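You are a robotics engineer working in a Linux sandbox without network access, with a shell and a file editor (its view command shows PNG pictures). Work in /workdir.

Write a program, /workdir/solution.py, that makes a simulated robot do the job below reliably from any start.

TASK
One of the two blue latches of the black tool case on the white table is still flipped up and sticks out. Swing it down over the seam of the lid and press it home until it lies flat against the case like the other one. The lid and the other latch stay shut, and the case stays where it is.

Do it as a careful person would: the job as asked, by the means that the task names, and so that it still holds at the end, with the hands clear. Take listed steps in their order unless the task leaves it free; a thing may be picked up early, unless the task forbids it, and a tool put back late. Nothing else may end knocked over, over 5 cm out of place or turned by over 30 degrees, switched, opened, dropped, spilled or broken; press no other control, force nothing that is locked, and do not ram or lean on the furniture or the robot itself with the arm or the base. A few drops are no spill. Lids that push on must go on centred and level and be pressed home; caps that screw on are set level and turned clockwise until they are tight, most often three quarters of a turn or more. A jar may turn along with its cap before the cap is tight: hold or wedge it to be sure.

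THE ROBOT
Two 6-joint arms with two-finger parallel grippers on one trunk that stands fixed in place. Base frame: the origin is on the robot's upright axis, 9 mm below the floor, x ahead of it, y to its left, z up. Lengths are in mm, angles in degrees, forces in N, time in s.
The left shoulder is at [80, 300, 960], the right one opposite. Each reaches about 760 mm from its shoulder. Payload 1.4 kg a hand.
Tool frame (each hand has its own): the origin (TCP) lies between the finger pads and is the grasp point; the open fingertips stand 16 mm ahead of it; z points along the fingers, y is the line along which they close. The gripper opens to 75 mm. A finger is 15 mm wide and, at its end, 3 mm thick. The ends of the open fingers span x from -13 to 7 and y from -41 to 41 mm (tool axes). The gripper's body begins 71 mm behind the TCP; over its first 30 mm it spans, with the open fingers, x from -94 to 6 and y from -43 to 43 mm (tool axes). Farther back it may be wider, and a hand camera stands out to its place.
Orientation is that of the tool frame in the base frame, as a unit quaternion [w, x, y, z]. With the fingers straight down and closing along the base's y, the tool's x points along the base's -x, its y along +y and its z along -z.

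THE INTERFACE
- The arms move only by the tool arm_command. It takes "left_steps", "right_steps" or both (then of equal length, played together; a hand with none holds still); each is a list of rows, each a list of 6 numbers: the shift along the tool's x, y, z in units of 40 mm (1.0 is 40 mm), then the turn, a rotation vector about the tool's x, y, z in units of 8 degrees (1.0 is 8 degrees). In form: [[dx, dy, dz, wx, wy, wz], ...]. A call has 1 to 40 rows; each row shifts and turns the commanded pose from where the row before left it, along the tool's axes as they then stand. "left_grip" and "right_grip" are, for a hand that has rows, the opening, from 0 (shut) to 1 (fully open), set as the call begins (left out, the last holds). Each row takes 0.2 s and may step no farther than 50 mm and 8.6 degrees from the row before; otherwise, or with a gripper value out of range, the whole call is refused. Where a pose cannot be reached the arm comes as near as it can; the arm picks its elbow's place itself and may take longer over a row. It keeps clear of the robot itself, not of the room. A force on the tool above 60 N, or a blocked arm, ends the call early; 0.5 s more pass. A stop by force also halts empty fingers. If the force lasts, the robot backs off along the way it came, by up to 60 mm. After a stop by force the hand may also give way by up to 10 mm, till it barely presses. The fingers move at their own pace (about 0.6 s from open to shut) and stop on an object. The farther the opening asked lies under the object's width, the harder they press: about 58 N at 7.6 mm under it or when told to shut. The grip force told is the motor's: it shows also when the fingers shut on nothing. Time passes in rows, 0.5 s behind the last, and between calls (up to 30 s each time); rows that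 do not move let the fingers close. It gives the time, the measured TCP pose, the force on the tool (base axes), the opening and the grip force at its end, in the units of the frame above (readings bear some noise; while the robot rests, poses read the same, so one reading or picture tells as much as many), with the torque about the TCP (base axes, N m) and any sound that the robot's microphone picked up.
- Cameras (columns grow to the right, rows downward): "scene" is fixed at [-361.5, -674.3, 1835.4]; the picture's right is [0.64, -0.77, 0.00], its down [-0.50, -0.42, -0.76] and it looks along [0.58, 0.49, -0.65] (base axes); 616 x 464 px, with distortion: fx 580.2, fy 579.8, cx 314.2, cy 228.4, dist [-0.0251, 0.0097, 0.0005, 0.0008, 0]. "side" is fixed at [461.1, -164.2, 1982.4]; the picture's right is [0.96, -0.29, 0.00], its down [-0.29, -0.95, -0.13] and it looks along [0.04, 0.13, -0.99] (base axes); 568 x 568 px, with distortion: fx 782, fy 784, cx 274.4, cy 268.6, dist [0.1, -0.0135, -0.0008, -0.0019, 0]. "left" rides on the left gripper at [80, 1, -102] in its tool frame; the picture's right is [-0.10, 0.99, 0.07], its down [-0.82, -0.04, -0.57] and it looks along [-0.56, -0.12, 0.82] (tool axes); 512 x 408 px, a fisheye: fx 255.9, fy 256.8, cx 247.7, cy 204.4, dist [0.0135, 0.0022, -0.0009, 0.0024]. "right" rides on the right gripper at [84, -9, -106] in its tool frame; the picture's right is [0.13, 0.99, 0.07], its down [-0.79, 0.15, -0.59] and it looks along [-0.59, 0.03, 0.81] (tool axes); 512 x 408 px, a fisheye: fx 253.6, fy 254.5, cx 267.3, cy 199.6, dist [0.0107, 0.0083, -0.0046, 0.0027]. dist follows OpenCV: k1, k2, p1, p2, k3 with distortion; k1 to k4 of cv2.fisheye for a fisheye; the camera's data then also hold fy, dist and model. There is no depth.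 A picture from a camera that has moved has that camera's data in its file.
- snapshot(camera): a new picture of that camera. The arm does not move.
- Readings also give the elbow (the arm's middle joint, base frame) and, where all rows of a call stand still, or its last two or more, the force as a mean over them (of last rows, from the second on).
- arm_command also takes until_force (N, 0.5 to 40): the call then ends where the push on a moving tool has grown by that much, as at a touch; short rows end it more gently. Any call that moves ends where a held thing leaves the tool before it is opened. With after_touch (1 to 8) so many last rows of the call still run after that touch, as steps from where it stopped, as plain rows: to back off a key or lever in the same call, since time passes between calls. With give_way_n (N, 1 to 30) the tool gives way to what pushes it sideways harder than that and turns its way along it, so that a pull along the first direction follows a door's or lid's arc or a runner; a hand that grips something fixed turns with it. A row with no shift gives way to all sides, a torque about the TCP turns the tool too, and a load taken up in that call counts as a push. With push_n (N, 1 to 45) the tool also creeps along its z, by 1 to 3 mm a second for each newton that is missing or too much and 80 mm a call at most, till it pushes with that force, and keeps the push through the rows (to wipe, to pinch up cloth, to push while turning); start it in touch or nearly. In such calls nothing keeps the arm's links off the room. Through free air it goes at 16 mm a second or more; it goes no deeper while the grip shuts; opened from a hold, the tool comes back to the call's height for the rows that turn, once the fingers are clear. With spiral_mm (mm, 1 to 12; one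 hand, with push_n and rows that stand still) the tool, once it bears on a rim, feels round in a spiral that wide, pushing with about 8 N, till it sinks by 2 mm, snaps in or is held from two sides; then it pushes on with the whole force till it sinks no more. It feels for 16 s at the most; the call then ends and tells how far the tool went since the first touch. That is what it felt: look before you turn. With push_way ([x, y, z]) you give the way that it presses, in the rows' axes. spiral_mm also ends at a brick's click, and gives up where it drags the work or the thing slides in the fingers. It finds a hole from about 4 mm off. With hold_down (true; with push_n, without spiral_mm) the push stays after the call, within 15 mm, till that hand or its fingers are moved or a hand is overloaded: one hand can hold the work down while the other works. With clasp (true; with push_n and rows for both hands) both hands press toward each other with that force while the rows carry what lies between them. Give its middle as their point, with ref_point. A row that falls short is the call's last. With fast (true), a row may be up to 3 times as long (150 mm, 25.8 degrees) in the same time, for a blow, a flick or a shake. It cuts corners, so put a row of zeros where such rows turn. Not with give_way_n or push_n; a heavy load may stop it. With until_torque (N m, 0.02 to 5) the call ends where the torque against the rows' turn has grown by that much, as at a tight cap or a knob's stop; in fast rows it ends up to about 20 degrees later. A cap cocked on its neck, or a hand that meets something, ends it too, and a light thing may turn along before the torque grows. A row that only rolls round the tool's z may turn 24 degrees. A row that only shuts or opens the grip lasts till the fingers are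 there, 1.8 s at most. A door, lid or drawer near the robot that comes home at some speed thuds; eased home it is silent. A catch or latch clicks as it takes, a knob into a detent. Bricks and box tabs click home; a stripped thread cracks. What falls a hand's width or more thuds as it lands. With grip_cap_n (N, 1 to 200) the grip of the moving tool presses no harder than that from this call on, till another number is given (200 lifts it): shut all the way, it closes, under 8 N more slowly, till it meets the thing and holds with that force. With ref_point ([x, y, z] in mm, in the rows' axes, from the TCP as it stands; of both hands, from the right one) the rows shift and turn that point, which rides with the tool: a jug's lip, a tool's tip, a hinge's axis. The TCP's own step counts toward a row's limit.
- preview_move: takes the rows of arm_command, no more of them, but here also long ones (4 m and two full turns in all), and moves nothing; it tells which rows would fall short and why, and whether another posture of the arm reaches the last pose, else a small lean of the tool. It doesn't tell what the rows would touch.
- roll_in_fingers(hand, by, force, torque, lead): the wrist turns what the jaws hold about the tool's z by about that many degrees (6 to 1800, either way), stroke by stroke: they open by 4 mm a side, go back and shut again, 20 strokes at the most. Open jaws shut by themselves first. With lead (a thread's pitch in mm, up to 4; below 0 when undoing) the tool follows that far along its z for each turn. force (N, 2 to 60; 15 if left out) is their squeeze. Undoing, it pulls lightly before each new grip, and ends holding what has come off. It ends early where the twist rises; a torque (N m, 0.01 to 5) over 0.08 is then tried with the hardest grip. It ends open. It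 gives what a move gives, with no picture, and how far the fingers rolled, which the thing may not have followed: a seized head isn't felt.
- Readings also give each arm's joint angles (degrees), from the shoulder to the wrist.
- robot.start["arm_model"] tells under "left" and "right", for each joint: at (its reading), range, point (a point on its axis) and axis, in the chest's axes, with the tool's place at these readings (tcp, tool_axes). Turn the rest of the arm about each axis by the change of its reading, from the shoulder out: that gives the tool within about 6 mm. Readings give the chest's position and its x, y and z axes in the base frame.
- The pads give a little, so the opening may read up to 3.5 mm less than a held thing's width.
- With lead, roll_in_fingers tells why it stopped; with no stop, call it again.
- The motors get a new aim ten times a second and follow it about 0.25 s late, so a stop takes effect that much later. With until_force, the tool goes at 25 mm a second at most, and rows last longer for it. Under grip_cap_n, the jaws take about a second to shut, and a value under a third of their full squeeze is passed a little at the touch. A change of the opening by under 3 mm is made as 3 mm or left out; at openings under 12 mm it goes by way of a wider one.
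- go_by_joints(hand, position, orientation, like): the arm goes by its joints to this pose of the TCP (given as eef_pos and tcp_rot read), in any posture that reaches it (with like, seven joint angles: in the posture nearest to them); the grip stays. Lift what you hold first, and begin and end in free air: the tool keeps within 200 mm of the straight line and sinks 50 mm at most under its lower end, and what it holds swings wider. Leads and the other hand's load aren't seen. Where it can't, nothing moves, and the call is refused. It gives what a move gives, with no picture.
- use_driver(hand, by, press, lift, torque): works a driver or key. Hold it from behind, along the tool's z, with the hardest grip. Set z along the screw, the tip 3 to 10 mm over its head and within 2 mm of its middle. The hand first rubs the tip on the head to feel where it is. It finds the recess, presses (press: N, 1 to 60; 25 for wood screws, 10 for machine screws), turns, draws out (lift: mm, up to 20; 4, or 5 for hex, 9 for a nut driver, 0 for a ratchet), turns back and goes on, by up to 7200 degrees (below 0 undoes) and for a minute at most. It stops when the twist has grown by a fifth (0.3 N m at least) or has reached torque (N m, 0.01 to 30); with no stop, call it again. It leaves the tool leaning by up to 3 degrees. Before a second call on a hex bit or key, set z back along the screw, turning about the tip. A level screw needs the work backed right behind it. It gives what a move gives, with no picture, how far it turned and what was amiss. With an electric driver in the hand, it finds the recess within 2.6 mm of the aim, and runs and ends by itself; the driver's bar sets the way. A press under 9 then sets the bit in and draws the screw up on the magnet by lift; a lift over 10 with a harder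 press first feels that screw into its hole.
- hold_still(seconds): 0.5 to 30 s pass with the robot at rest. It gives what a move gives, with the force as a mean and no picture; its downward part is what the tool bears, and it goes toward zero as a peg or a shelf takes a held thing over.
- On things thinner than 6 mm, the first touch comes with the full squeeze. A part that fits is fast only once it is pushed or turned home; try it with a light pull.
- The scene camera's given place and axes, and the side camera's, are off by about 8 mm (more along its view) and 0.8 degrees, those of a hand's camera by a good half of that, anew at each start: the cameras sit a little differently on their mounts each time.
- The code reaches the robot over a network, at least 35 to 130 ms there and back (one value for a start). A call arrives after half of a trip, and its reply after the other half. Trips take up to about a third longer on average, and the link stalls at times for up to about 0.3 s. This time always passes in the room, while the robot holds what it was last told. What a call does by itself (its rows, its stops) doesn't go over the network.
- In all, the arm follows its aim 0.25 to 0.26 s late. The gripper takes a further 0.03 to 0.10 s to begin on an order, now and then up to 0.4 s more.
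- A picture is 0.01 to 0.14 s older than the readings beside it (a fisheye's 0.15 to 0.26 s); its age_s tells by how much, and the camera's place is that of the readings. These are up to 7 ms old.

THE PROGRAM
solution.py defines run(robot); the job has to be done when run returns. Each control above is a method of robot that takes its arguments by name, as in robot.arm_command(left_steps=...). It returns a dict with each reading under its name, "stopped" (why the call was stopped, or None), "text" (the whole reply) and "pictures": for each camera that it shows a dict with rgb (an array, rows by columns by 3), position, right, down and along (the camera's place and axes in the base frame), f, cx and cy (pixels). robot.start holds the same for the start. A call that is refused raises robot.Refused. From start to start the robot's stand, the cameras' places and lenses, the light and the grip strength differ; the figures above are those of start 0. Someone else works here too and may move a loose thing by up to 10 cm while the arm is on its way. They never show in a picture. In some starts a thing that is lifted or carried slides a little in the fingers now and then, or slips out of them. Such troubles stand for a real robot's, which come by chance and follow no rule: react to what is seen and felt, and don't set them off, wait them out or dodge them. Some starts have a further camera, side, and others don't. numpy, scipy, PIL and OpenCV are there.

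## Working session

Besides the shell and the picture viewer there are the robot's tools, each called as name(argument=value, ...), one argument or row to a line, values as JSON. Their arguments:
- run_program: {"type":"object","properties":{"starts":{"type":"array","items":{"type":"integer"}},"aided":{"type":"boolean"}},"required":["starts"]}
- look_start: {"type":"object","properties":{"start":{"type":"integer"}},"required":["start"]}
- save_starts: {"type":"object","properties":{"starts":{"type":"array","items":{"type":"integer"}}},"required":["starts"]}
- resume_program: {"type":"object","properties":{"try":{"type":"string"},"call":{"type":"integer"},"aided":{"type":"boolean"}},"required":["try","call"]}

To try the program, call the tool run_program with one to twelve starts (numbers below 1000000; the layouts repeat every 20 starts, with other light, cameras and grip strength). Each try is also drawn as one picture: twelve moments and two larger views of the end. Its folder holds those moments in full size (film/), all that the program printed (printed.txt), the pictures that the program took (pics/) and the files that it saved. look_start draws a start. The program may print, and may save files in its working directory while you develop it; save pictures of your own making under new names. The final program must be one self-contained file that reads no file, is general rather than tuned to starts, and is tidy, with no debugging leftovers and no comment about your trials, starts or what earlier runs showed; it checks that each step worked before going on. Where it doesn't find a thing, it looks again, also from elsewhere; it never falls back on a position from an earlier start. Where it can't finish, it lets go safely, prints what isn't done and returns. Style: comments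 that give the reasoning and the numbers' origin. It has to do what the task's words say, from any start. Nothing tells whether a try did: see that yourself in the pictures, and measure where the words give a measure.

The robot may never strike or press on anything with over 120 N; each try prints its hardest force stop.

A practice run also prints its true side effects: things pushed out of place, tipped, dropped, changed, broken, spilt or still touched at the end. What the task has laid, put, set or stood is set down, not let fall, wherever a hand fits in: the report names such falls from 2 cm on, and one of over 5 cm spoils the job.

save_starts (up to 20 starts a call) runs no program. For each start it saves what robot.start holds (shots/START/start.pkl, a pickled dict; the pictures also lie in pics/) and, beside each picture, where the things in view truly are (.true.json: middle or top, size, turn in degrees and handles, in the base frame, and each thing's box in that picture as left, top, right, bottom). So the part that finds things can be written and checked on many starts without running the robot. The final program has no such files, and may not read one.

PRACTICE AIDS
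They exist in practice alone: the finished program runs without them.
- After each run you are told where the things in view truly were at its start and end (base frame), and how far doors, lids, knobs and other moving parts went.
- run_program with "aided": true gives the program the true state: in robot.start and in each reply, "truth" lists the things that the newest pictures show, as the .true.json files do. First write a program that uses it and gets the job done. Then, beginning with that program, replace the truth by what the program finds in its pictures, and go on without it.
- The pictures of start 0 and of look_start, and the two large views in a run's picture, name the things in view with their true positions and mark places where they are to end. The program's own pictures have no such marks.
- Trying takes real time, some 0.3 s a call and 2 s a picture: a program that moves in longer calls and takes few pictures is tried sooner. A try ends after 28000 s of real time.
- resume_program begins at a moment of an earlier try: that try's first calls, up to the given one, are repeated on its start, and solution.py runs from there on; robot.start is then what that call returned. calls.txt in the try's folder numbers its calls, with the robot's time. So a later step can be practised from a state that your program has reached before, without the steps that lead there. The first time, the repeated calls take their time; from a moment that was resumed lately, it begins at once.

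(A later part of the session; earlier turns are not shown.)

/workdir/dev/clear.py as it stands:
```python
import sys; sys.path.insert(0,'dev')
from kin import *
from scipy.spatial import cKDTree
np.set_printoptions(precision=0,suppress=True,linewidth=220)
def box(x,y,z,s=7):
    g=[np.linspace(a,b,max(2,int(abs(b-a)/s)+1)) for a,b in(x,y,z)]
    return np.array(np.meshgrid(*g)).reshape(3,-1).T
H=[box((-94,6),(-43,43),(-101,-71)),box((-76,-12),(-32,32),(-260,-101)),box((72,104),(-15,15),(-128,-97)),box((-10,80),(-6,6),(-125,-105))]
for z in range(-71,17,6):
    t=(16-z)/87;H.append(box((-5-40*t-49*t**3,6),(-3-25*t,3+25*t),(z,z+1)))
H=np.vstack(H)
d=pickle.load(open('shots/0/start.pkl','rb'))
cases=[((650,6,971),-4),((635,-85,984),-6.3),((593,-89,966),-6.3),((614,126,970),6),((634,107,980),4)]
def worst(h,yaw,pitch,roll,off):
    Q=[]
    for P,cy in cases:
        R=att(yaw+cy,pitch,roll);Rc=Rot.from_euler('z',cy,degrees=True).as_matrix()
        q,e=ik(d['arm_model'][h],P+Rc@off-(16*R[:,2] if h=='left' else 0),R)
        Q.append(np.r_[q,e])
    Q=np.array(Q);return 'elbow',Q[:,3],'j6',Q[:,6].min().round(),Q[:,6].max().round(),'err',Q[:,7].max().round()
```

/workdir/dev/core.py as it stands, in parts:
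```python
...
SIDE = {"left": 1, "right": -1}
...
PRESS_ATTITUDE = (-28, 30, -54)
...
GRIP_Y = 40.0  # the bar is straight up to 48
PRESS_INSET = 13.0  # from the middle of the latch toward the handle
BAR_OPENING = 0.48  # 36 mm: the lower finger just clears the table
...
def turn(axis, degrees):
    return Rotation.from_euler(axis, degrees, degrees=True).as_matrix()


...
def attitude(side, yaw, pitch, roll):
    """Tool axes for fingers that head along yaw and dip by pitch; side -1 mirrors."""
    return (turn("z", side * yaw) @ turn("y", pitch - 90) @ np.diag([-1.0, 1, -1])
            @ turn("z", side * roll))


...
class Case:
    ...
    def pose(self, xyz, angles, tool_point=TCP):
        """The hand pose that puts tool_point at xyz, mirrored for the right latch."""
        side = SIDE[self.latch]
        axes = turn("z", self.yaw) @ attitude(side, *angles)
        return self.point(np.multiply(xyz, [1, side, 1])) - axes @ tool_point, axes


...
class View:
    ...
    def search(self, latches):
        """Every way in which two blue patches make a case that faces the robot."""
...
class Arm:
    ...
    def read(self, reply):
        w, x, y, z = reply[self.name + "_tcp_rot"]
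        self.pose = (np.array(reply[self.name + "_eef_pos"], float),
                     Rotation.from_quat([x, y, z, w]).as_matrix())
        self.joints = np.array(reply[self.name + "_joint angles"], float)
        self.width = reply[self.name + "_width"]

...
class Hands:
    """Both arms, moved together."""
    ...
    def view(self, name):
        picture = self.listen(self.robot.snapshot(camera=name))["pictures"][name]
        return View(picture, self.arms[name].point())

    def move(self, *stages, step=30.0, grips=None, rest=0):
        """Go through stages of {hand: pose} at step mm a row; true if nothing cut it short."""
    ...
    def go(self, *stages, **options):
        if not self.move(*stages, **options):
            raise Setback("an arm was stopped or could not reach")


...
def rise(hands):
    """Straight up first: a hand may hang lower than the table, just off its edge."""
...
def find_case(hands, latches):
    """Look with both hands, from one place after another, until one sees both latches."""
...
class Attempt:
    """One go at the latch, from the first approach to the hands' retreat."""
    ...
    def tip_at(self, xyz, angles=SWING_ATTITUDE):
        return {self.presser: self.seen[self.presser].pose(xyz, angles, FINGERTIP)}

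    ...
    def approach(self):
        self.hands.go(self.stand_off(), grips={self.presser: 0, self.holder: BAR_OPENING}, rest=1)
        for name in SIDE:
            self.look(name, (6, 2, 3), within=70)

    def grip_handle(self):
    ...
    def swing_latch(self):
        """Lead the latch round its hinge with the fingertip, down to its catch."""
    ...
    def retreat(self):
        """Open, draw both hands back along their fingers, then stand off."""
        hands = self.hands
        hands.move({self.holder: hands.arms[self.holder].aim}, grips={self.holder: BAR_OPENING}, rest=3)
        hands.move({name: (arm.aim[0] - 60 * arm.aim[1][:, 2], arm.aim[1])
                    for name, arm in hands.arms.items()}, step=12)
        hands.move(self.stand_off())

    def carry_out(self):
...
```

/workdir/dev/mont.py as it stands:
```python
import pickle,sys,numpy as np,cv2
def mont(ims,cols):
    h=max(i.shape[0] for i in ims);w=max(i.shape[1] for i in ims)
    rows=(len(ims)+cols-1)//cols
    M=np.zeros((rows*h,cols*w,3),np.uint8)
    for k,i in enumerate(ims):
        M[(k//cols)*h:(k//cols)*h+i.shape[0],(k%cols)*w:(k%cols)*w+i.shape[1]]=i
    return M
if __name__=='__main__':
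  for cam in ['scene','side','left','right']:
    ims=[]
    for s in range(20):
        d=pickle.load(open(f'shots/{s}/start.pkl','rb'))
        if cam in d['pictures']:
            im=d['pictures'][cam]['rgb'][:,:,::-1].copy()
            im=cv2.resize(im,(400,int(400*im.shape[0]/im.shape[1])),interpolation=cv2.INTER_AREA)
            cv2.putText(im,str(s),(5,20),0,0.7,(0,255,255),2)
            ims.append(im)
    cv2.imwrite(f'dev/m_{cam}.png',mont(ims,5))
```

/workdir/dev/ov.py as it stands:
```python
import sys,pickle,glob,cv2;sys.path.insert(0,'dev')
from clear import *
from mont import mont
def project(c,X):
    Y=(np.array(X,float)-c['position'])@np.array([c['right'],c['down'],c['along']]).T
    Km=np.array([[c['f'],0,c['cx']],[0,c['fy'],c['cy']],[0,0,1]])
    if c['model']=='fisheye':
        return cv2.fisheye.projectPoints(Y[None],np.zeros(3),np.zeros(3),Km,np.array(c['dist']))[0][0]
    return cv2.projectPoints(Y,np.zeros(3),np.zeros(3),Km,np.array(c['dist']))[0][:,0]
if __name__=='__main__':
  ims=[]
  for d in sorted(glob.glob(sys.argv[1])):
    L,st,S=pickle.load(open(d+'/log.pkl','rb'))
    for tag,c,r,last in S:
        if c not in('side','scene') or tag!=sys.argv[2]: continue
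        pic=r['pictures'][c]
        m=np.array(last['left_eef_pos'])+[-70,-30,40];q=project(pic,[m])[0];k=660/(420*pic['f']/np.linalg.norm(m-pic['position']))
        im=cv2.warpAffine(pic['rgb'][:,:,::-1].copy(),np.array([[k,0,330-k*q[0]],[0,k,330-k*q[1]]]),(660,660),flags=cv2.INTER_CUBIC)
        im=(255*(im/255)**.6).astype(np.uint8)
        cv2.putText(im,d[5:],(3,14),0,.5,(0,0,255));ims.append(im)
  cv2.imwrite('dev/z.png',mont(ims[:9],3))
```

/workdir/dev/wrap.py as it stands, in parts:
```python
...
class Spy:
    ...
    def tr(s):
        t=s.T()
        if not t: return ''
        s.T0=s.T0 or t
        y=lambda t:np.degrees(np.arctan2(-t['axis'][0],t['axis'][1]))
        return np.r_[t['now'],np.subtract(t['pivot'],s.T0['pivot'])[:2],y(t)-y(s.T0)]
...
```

run_program(
  starts=[2,3,12,9],
  aided=true,
)

```text
start 2: the program ran to its end; ended at 76 s after 53 calls; force stops 0; side effects: none; picture: runs/012_start2/film.png
truly, at the start (base frame, mm): tool case left latch middle [598.0, 78.0, 981.0], turned to 80.0 degrees (shut 0.0, open 80.0); tool case right latch middle [635.0, -160.0, 956.0], turned to -0.0 degrees (shut 0.0, open 80.0)
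truly, at the end (base frame, mm): tool case left latch middle [624.0, 78.0, 956.0], turned to -0.0 degrees (shut 0.0, open 80.0); tool case right latch middle [637.0, -162.0, 956.0], turned to -0.0 degrees (shut 0.0, open 80.0); tool case lid middle [789.0, -33.0, 990.0], turned to -0.0 degrees (shut 0.0, open 60.0); tool case middle [768.0, -34.0, 933.0], turned -87.0 degrees
truly, parts that move: tool case left latch turns from 0 (shut) to 80 (open) degrees: 80 at the start, -0 to 80 on the way, -0 at the end; tool case right latch turns from 0 (shut) to 80 (open) degrees: -0 at the start, -0 to -0 on the way, -0 at the end; tool case lid turns from 0 (shut) to 60 (open) degrees: -0 at the start, -0 to -0 on the way, -0 at the end
found left [-5.7  0.7 -2.6] yaw 1.9 ang 78.5 tilt [ 2.4 -0.3] mis 0.47
 look left left [-3.8  0.1 22.9] yaw 2.7 ang 77.5 tilt [-0.4  2.2] mis 0.40 moved 25.1
 look right left [-7.5  8.3  6.1] yaw 3.9 ang 78.8 tilt [ 0.8 -0.7] mis 0.36 moved 11.2
 look right left [-6.8  6.1  6.2] yaw 3.9 ang 79.0 tilt [ 0.8 -1. ] mis 0.39 moved 2.3
 look right left [-6.5  6.3  4.4] yaw 3.9 ang 78.9 tilt [ 0.9 -1. ] mis 0.38 moved 1.9
  grip_handle tip [-151.   191.5   73.5] [ 2.7 -1.1  1.3] hold [-25.4  42.5 -42.4] [-1.7 -0.2 -0.3] 15.5 [80.  0.  0.  0.]  -1
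 look left left [-7.1 -3.7 21.6] yaw 2.5 ang 77.5 tilt [-0.1  2.2] mis 0.35 moved 5.1
  swing_latch tip [-11.5 107.3 -39.4] [-7.2  3.2 -0.8] hold [-25.4  42.5 -42.4] [-1.9 -1.5  0.7] 15.5 [14.5  0.   0.   0. ]  0
  press_home tip [ -6.5 116.  -47.4] [-1.1  0.   4.9] hold [-27.1  44.7 -43.4] [6.3 3.  0.2] 15.5 [4.3 0.  0.  0. ]  1
  press_home tip [ -5.9 116.8 -49.7] [-8.9  1.7  9.9] hold [-28.2  45.7 -44.8] [4.4 0.8 2.5] 15.5 [3.9 0.  0.  0. ]  2
  press_home tip [ -5.3 117.8 -51.3] [-14.4   1.2  12. ] hold [-29.7  45.9 -46.8] [7.2 0.8 4.6] 15.5 [3.3 0.  0.  0. ]  3
  press_home tip [ -2.9 118.4 -53.3] [-12.6   0.3  13.7] hold [-30.5  46.7 -47.9] [ 7.7 -0.6  5.7] 15.4 [0.3 0.  0.  0. ] click 4
  press_home tip [ -5.3 110.  -47.2] [-5.5  2.5  0.8] hold [-25.7  43.2 -42.3] [-4.8 -2.4 -0.1] 15.3 [-0.  1.  0.  0.]  5
found left [-10.8   0.2  -8.9] yaw 1.3 ang 7.0 tilt [2.5 1.9] mis 0.40
 look left left [-3.3 -0.9 28.4] yaw 3.8 ang 6.3 tilt [-1.6  1.5] mis 0.47 moved 38.0
 look right left [-7.2  8.4 -4.7] yaw 3.9 ang 5.9 tilt [0.6 2.4] mis 0.62 moved 9.7
 look right left [-6.3  6.1 -1.1] yaw 4.0 ang 5.6 tilt [0.8 3.2] mis 0.56 moved 4.4
 look right left [-3.9  5.8  1.3] yaw 3.9 ang 5.5 tilt [0.9 3.2] mis 0.36 moved 3.4
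  grip_handle tip [-154.   198.1   61.4] [ 2.6 -0.7  1. ] hold [-27.2  40.5 -39.7] [-1.9 -1.1  0.3] 15.8 [-0.  1. -1.  0.]  6
 look left left [-2.6 -5.5 22.8] yaw 3.8 ang 6.1 tilt [-1.2  1.9] mis 0.59 moved 8.0
  swing_latch tip [ -8.4 105.8 -38.5] [2.5 0.6 1.6] hold [-27.1  40.2 -39.6] [0.  0.  0.3] 15.8 [-0.  1. -1.  0.]  7
  press_home tip [ -6.6 115.1 -48.7] [-3.6 -1.9  5.6] hold [-29.3  43.4 -41.1] [-0.3 -0.2  1.4] 15.7 [-0.  1. -1.  0.]  8
  press_home tip [ -8.1 108.8 -45. ] [-1.2  0.1 -0.6] hold [-27.8  42.1 -39.6] [-5.9 -2.5 -0.6] 15.7 [-0.   2.  -1.   0.6]  9
found left [-12.1   0.6  -9.2] yaw 1.6 ang 4.6 tilt [2.5 1.9] mis 0.43
Done: the latch clicked home and lies flat.

start 3: the program ran to its end; ended at 45 s after 33 calls; force stops 0; side effects: none; picture: runs/012_start3/film.png
truly, at the start (base frame, mm): tool case left latch middle [567.0, -86.0, 965.0], turned to 80.0 degrees (shut 0.0, open 80.0); tool case right latch middle [563.0, -327.0, 940.0], turned to -0.0 degrees (shut 0.0, open 80.0)
truly, at the end (base frame, mm): tool case left latch middle [592.0, -89.0, 940.0], turned to -0.0 degrees (shut 0.0, open 80.0); tool case right latch middle [562.0, -327.0, 940.0], turned to -0.0 degrees (shut 0.0, open 80.0); tool case lid middle [734.0, -228.0, 974.0], turned to -0.0 degrees (shut 0.0, open 60.0); tool case middle [714.0, -225.0, 916.0], turned -97.0 degrees
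truly, parts that move: tool case left latch turns from 0 (shut) to 80 (open) degrees: 80 at the start, -0 to 80 on the way, -0 at the end; tool case right latch turns from 0 (shut) to 80 (open) degrees: -0 at the start, -0 to -0 on the way, -0 at the end; tool case lid turns from 0 (shut) to 60 (open) degrees: -0 at the start, -0 to -0 on the way, -0 at the end
found left [9.3 7.2 7.6] yaw -7.8 ang 78.0 tilt [-1.6  2.1] mis 0.47
 look left left [  8. -13.  24.] yaw -8.0 ang 76.7 tilt [-1.1  3.1] mis 0.36 moved 25.6
 look right left [10.2 -2.5 20.3] yaw -7.2 ang 77.6 tilt [-1.7  1.1] mis 0.40 moved 16.1
 look right left [ 9.7 -1.  17.7] yaw -7.2 ang 77.7 tilt [-1.4  0.9] mis 0.36 moved 3.0
 look right left [ 8.5 -0.1 14.9] yaw -7.1 ang 77.7 tilt [-1.3  0.9] mis 0.27 moved 3.2
  grip_handle tip [-150.6  214.3   90.7] [-0.9  1.2  1.8] hold [-29.1  42.4 -47.2] [0.5 0.1 0.8] 13.7 [80.  3.  1.  0.]  -1
 look left left [  4.8 -13.9  22.3] yaw -7.5 ang 76.7 tilt [-0.6  3. ] mis 0.36 moved 1.7
  swing_latch tip [-16.9 102.4 -36.8] [-7.5  4.2  0. ] hold [-29.1  42.4 -47.2] [ 1.3  0.2 -1. ] 13.7 [4.9 3.  1.  0. ]  0
  press_home tip [-17.6 104.8 -44.9] [ 2.4 -4.2  6. ] hold [-30.1  43.4 -48.5] [-0.2  0.3  0.7] 13.7 [4.4 3.  1.  0. ]  1
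  press_home tip [-17.9 104.4 -46.8] [-1.6 -2.8  9.2] hold [-30.9  44.7 -49.2] [11.8  0.1  2.7] 13.7 [3.9 3.  1.  0. ]  2
  press_home tip [-18.2 106.5 -48.5] [-6.3 -2.  11. ] hold [-32.6  45.7 -51.3] [ 9.7 -0.2  5.4] 13.7 [3.8 3.  1.  0. ]  3
  press_home tip [-18.1 106.9 -50.6] [-12.1   2.   12.7] hold [-33.6  46.6 -52.2] [13.4 -0.4  4. ] 13.7 [3.6 3.  1.  0. ]  4
  press_home tip [-17.  110.  -53.3] [-12.3   1.9  16.7] hold [-35.3  46.8 -54.7] [15.5 -1.2  5.1] 13.7 [0.7 3.  1.  0. ]  5
  press_home tip [-16.2 111.4 -55.4] [-15.    0.2  20.1] hold [-36.8  47.5 -56.1] [21.7  1.6  6.4] 13.7 [-0.  3.  1.  0.] click 6
  press_home tip [-20.1 105.1 -44.6] [-8.4  6.2 -0.6] hold [-31.6  41.6 -48.1] [-9.5 -1.6 -0.2] 13.7 [-0.   1.  -1.  -0.6]  7
found left [8.1 9.  6.7] yaw -8.4 ang 0.2 tilt [-1.1  2.3] mis 0.42
Done: the latch clicked home and lies flat.

start 12: the program ran to its end; ended at 42 s after 32 calls; force stops 0; side effects: none; picture: runs/012_start12/film.png
truly, at the start (base frame, mm): tool case left latch middle [623.0, 8.0, 970.0], turned to 80.0 degrees (shut 0.0, open 80.0); tool case right latch middle [630.0, -233.0, 945.0], turned to -0.0 degrees (shut 0.0, open 80.0)
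truly, at the end (base frame, mm): tool case left latch middle [647.0, 6.0, 945.0], turned to -0.0 degrees (shut 0.0, open 80.0); tool case right latch middle [630.0, -233.0, 945.0], turned to -0.0 degrees (shut 0.0, open 80.0); tool case lid middle [797.0, -125.0, 979.0], turned to -0.0 degrees (shut 0.0, open 60.0); tool case middle [776.0, -124.0, 921.0], turned -94.0 degrees
truly, parts that move: tool case left latch turns from 0 (shut) to 80 (open) degrees: 80 at the start, -0 to 80 on the way, -0 at the end; tool case right latch turns from 0 (shut) to 80 (open) degrees: -0 at the start, -0 to -0 on the way, -0 at the end; tool case lid turns from 0 (shut) to 60 (open) degrees: -0 at the start, -0 to -0 on the way, -0 at the end
found left [23.   3.5 23.9] yaw -0.5 ang 76.2 tilt [ 3.6 -0.5] mis 0.51
 look left left [16.3  2.2 23.2] yaw -0.1 ang 76.9 tilt [ 2.5 -1.5] mis 0.32 moved 6.9
 look right left [-1.3  9.3 19. ] yaw -2.0 ang 75.7 tilt [1.  1.2] mis 0.38 moved 25.7
 look right left [-8.3 10.2 21.9] yaw -2.6 ang 75.8 tilt [1.2 0.8] mis 0.34 moved 7.7
 look right left [-10.4   8.3  19.4] yaw -2.6 ang 75.8 tilt [1.3 0.8] mis 0.35 moved 3.8
  grip_handle tip [-144.5  192.8  107.1] [-1.   0.2  0.8] hold [-26.9  40.9 -41.1] [ 0.4  0.7 -0.4] 15.3 [80.  0.  0.  0.]  -1
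 look left left [ 8.5 -4.9 21.3] yaw -0.8 ang 77.0 tilt [ 3.1 -1.7] mis 0.36 moved 10.5
  swing_latch tip [-20.  102.4 -41.7] [-8.4  2.9 -0.2] hold [-26.9  40.9 -41.1] [-0.2  1.1  0.3] 15.3 [4.8 0.  0.  0. ]  0
  press_home tip [-19.9 103.9 -44.5] [ 4.3 -3.5  5.8] hold [-28.9  43.9 -42.6] [2.4 1.9 1.9] 15.3 [4.3 0.  0.  0. ]  1
  press_home tip [-19.6 104.2 -46.3] [-2.7 -2.8  8.7] hold [-29.9  46.  -43.7] [5.5 1.  3.5] 15.3 [4. 0. 0. 0.]  2
  press_home tip [-18.9 106.  -48.4] [-7.   0.  11.5] hold [-31.6  47.  -45.7] [8.3 1.2 4.4] 15.3 [3.6 0.  0.  0. ]  3
  press_home tip [-18.5 107.3 -50.1] [-8.9 -1.5 15.7] hold [-32.5  48.1 -46.3] [15.8  1.7  3.8] 15.3 [3.4 0.  0.  0. ]  4
  press_home tip [-16.1 114.1 -53. ] [-17.6   2.6  16.9] hold [-33.5  49.6 -47.4] [12.7  1.5  5.4] 15.3 [-0.  0.  0.  0.] click 5
  press_home tip [-19.5 106.8 -44. ] [-5.9  3.  -0.7] hold [-27.6  41.5 -41.4] [-7.5 -3.  -0.4] 15.1 [-0.  0.  0.  0.]  6
found left [19.8  3.7 23.9] yaw -0.3 ang -3.3 tilt [ 3.5 -0.1] mis 0.37
Done: the latch clicked home and lies flat.

start 9: the program ran to its end; ended at 37 s after 29 calls; force stops 0; side effects: none; picture: runs/012_start9/film.png
truly, at the start (base frame, mm): tool case left latch middle [619.0, 5.0, 964.0], turned to 80.0 degrees (shut 0.0, open 80.0); tool case right latch middle [618.0, -236.0, 939.0], turned to -0.0 degrees (shut 0.0, open 80.0)
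truly, at the end (base frame, mm): tool case left latch middle [642.0, 1.0, 939.0], turned to -0.0 degrees (shut 0.0, open 80.0); tool case right latch middle [627.0, -239.0, 939.0], turned to -0.0 degrees (shut 0.0, open 80.0); tool case lid middle [793.0, -129.0, 974.0], turned to -0.0 degrees (shut 0.0, open 60.0); tool case middle [772.0, -127.0, 916.0], turned -94.0 degrees
truly, parts that move: tool case left latch turns from 0 (shut) to 80 (open) degrees: 80 at the start, -0 to 80 on the way, -0 at the end; tool case right latch turns from 0 (shut) to 80 (open) degrees: -0 at the start, -0 to -0 on the way, -0 at the end; tool case lid turns from 0 (shut) to 60 (open) degrees: -0 at the start, -0 to -0 on the way, -0 at the end
found left [-0.5 10.9 13. ] yaw -6.8 ang 78.5 tilt [-2.5  2. ] mis 0.48
 look left left [ 2.  -9.3  2.1] yaw -8.7 ang 77.8 tilt [-2.5  1.9] mis 0.35 moved 22.5
 look right left [-6.7  7.8 28.6] yaw -5.5 ang 78.2 tilt [-2.6  0.8] mis 0.42 moved 17.1
 look right left [-7.3  3.  25.9] yaw -5.2 ang 78.2 tilt [-3.4  1. ] mis 0.39 moved 5.6
 look right left [-8.6  1.7 23.5] yaw -5.1 ang 78.2 tilt [-3.3  1. ] mis 0.36 moved 3.1
  grip_handle tip [-158.8  204.8  116.1] [-0.3 -0.1  0.5] hold [-27.1  39.3 -44.2] [-1.7 -0.5  0. ] 14.4 [80.  -2.  -1.   2.3]  -1
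 look left left [-0.3 -8.   3.2] yaw -7.2 ang 77.9 tilt [-2.7  1.8] mis 0.31 moved 4.6
  swing_latch tip [ -9.  107.8 -33.5] [-1.5  0.4  1. ] hold [-27.   39.3 -44.2] [-0.4  1.4  0.2] 14.2 [ 4.6 -2.  -1.   2.3]  0
  press_home tip [ -8.1 115.5 -42.1] [-5.4  1.2  4.4] hold [-28.5  40.9 -46. ] [-1.  -0.6  1.2] 14.2 [ 3.8 -2.  -1.   2.3]  1
  press_home tip [ -5.8 115.4 -44.9] [-13.3   4.1   5.9] hold [-29.3  42.1 -46.8] [ 3.5 -0.9  3. ] 14.2 [-0.  -2.  -1.   2.3] click 2
  press_home tip [ -8.1 109.  -41.1] [ 3.5 -1.6  0.3] hold [-26.9  39.2 -44.6] [-6.1 -1.3  0.4] 14.2 [-0.  -1.  -1.   2.3]  3
found left [-2.2 11.6 10.8] yaw -4.7 ang 2.5 tilt [-2.2  2.9] mis 0.42
Done: the latch clicked home and lies flat.
```

```bash
cd /workdir; cat > dev/show3.py <<'EOF'
import sys,pickle,cv2,glob,numpy as np
sys.path.insert(0,'dev')
from mont import mont
from ov import project,Rot
ims=[]
for d in sorted(sum([glob.glob(p) for p in sys.argv[1].split(',')],[])):
  L,st,S=pickle.load(open(d+'/log.pkl','rb'));done=set()
  for tag,c,r,last in S:
    if tag not in sys.argv[2].split(',') or c not in sys.argv[3] or (tag,c) in done: continue
    done.add((tag,c))
    pic=r['pictures'][c];R=Rot.from_quat(last['left_tcp_rot'],scalar_first=True).as_matrix()
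    Q=project(pic,np.array(last['left_eef_pos'])+np.array([[-3,0,16],[7,0,16]])@R.T);q=Q[0];k=3
    im=cv2.warpAffine(pic['rgb'][:,:,::-1].copy(),np.array([[k,0,240-k*q[0]],[0,k,180-k*q[1]]]),(480,420),flags=cv2.INTER_CUBIC)
    im=(255*(im/255)**.6).astype(np.uint8)
    if c=='left':
        for p in Q: cv2.circle(im,tuple(int(v) for v in (p-q)*k+[240,180]),3,(0,0,255),-1)
    cv2.putText(im,d[5:]+' '+tag+' '+c,(5,20),0,.6,(0,255,255),2);ims.append(im)
cv2.imwrite('dev/z.png',mont(ims,4))
EOF
python dev/show3.py 'runs/012*' swing_latch,press_home left,right
```

```text
(no output)
```

View /workdir/dev/z.png

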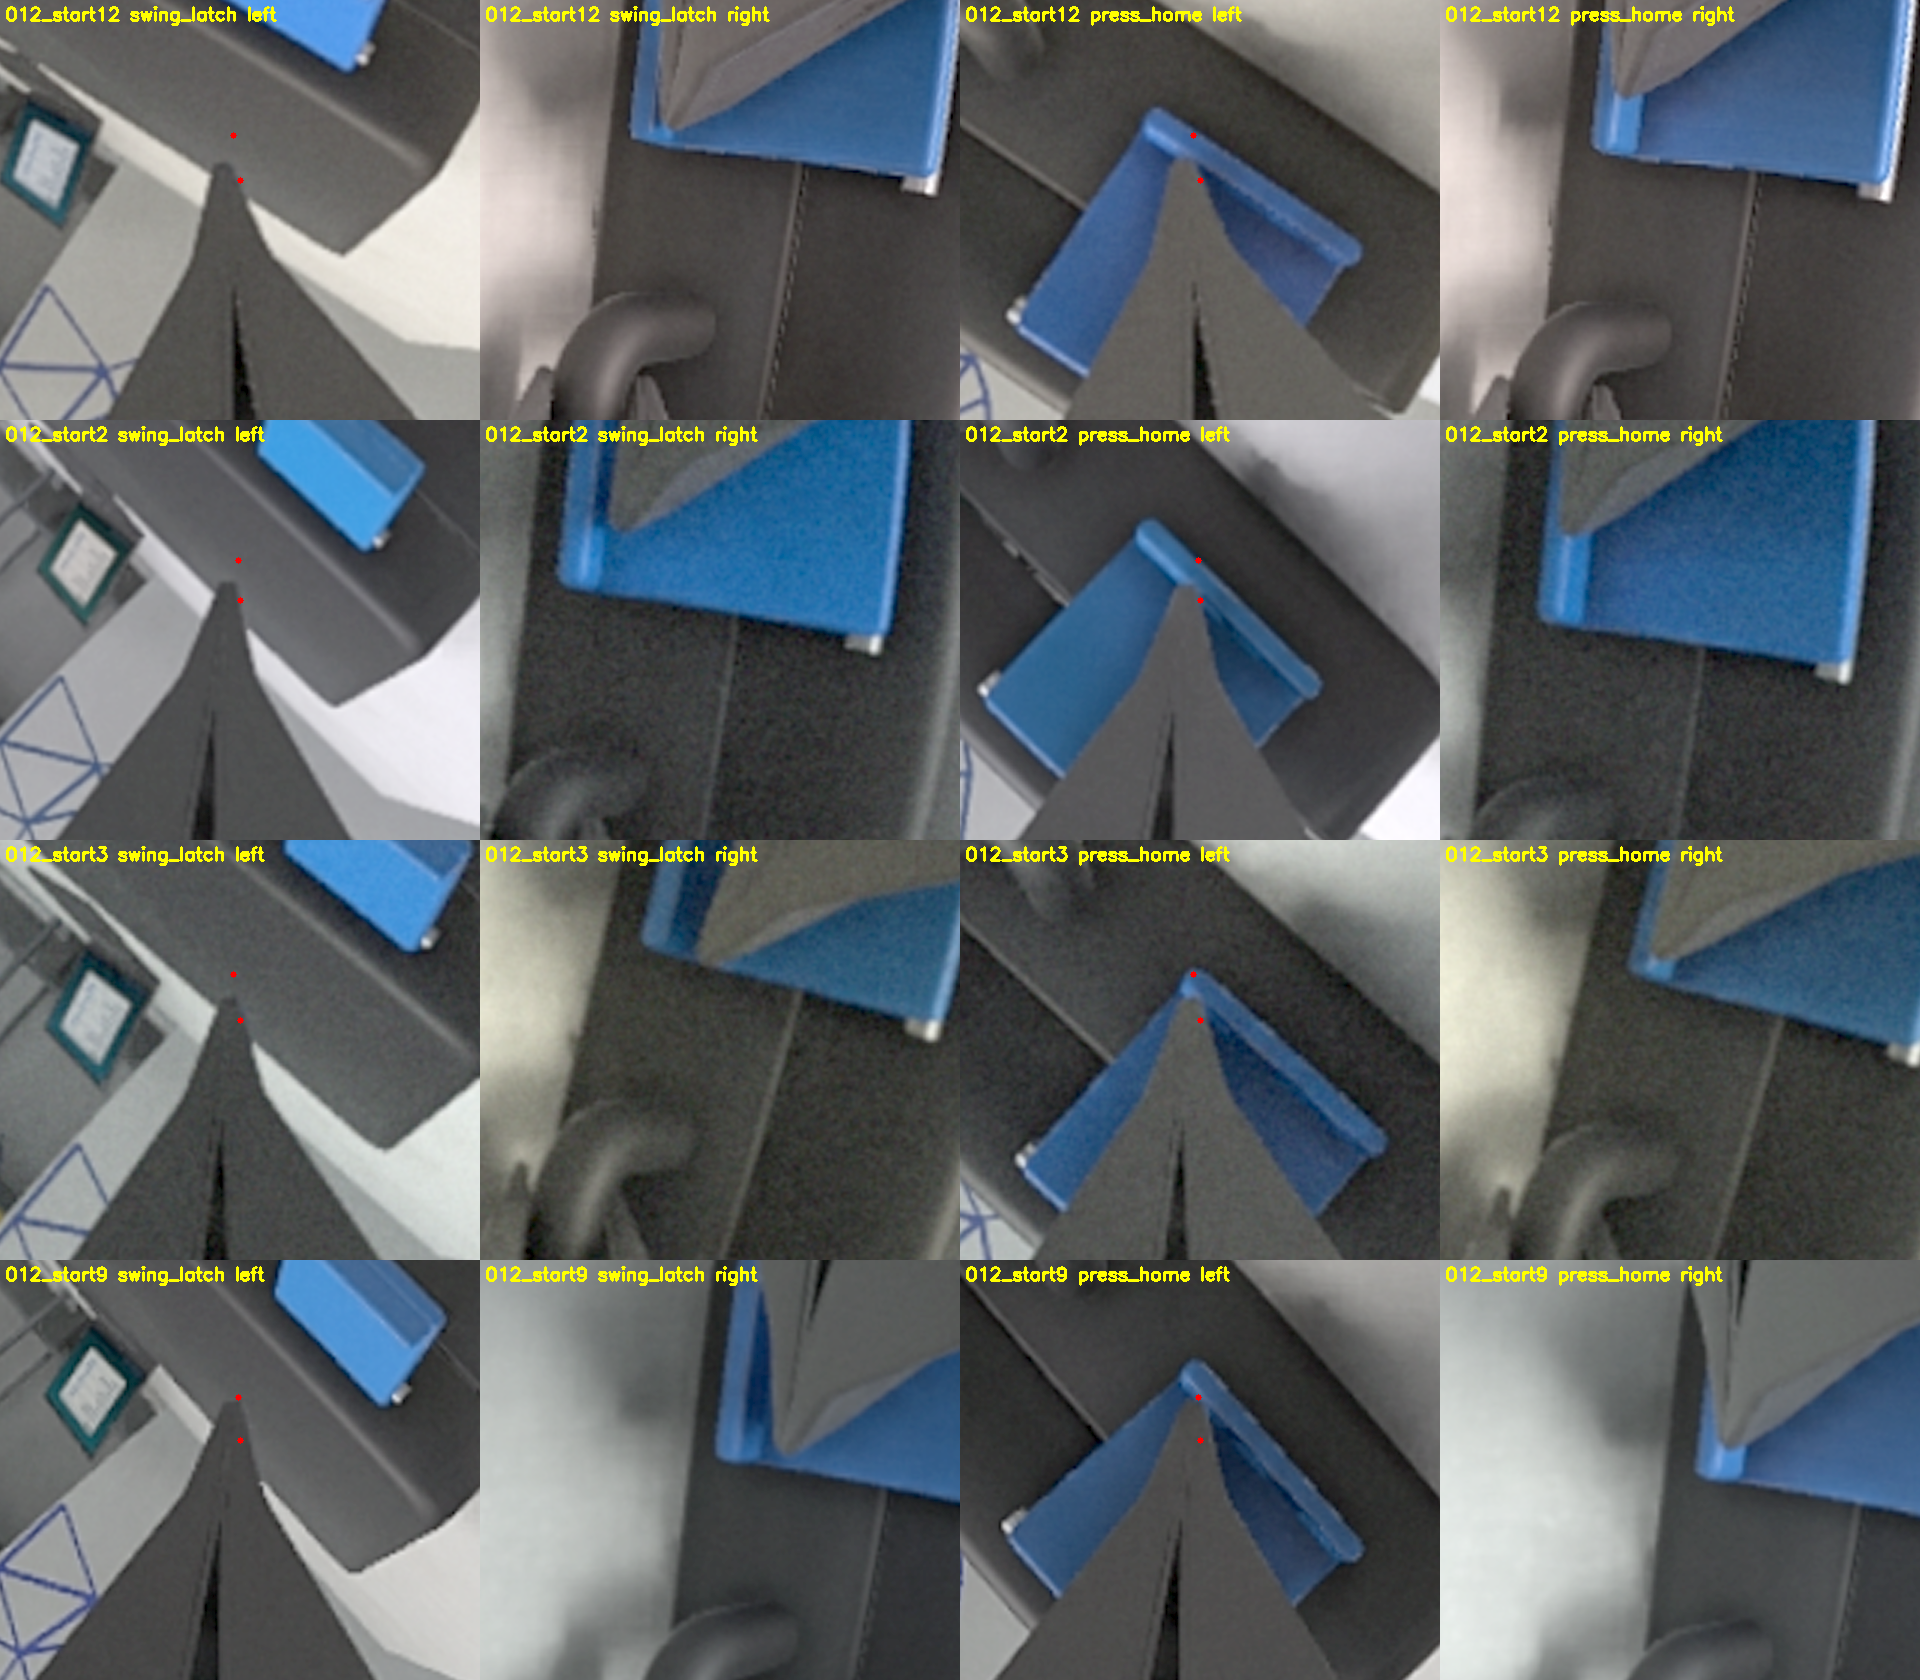

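```bash
cd /workdir; python - <<'EOF'
s=open('dev/core.py').read()
s=s.replace("PRESS_INSET = 13.0","PRESS_INSET = 9.0")
s=s.replace('''        axes = turn("z", self.yaw) @ attitude(side, *angles)
''','''        axes = turn("xy", self.tilt).T @ turn("z", self.yaw) @ attitude(side, *angles)
''')
open('dev/core.py','w').write(s)
EOF
cat > dev/exp3.py <<'EOF'

def inspect(A,tag):
    for k,(xyz,at) in enumerate([((-105,6,59),(29,36,108)),((-94,6,71),(32,42,112))]):
        A.hands.move({A.holder:A.seen[A.holder].pose(xyz,at)},grips={A.holder:1},rest=1)
        A.hands.robot.where='insp%d'%k
        f=A.hands.view(A.holder).search(['left'])
        print(tag,k,A.hands.robot.tr(),A.hands.arms[A.holder].joints,[np.r_[c.angle,c.misfit] for c in f])
def run(robot):
    hands = Hands(robot)
    rise(hands)
    A=Attempt(hands,find_case(hands,list(SIDE)))
    A.approach();A.grip_handle();A.swing_latch()
    A.hands.go(A.tip_at([-4,111,-37],PRESS_ATTITUDE),step=3)
    A.retreat();inspect(A,'ajar')
    A=Attempt(hands,find_case(hands,['left']));A.carry_out();inspect(A,'shut')
VERB=0
EOF
cat dev/core.py dev/exp3.py dev/wrap.py > solution.py
```

```text
(no output)
```

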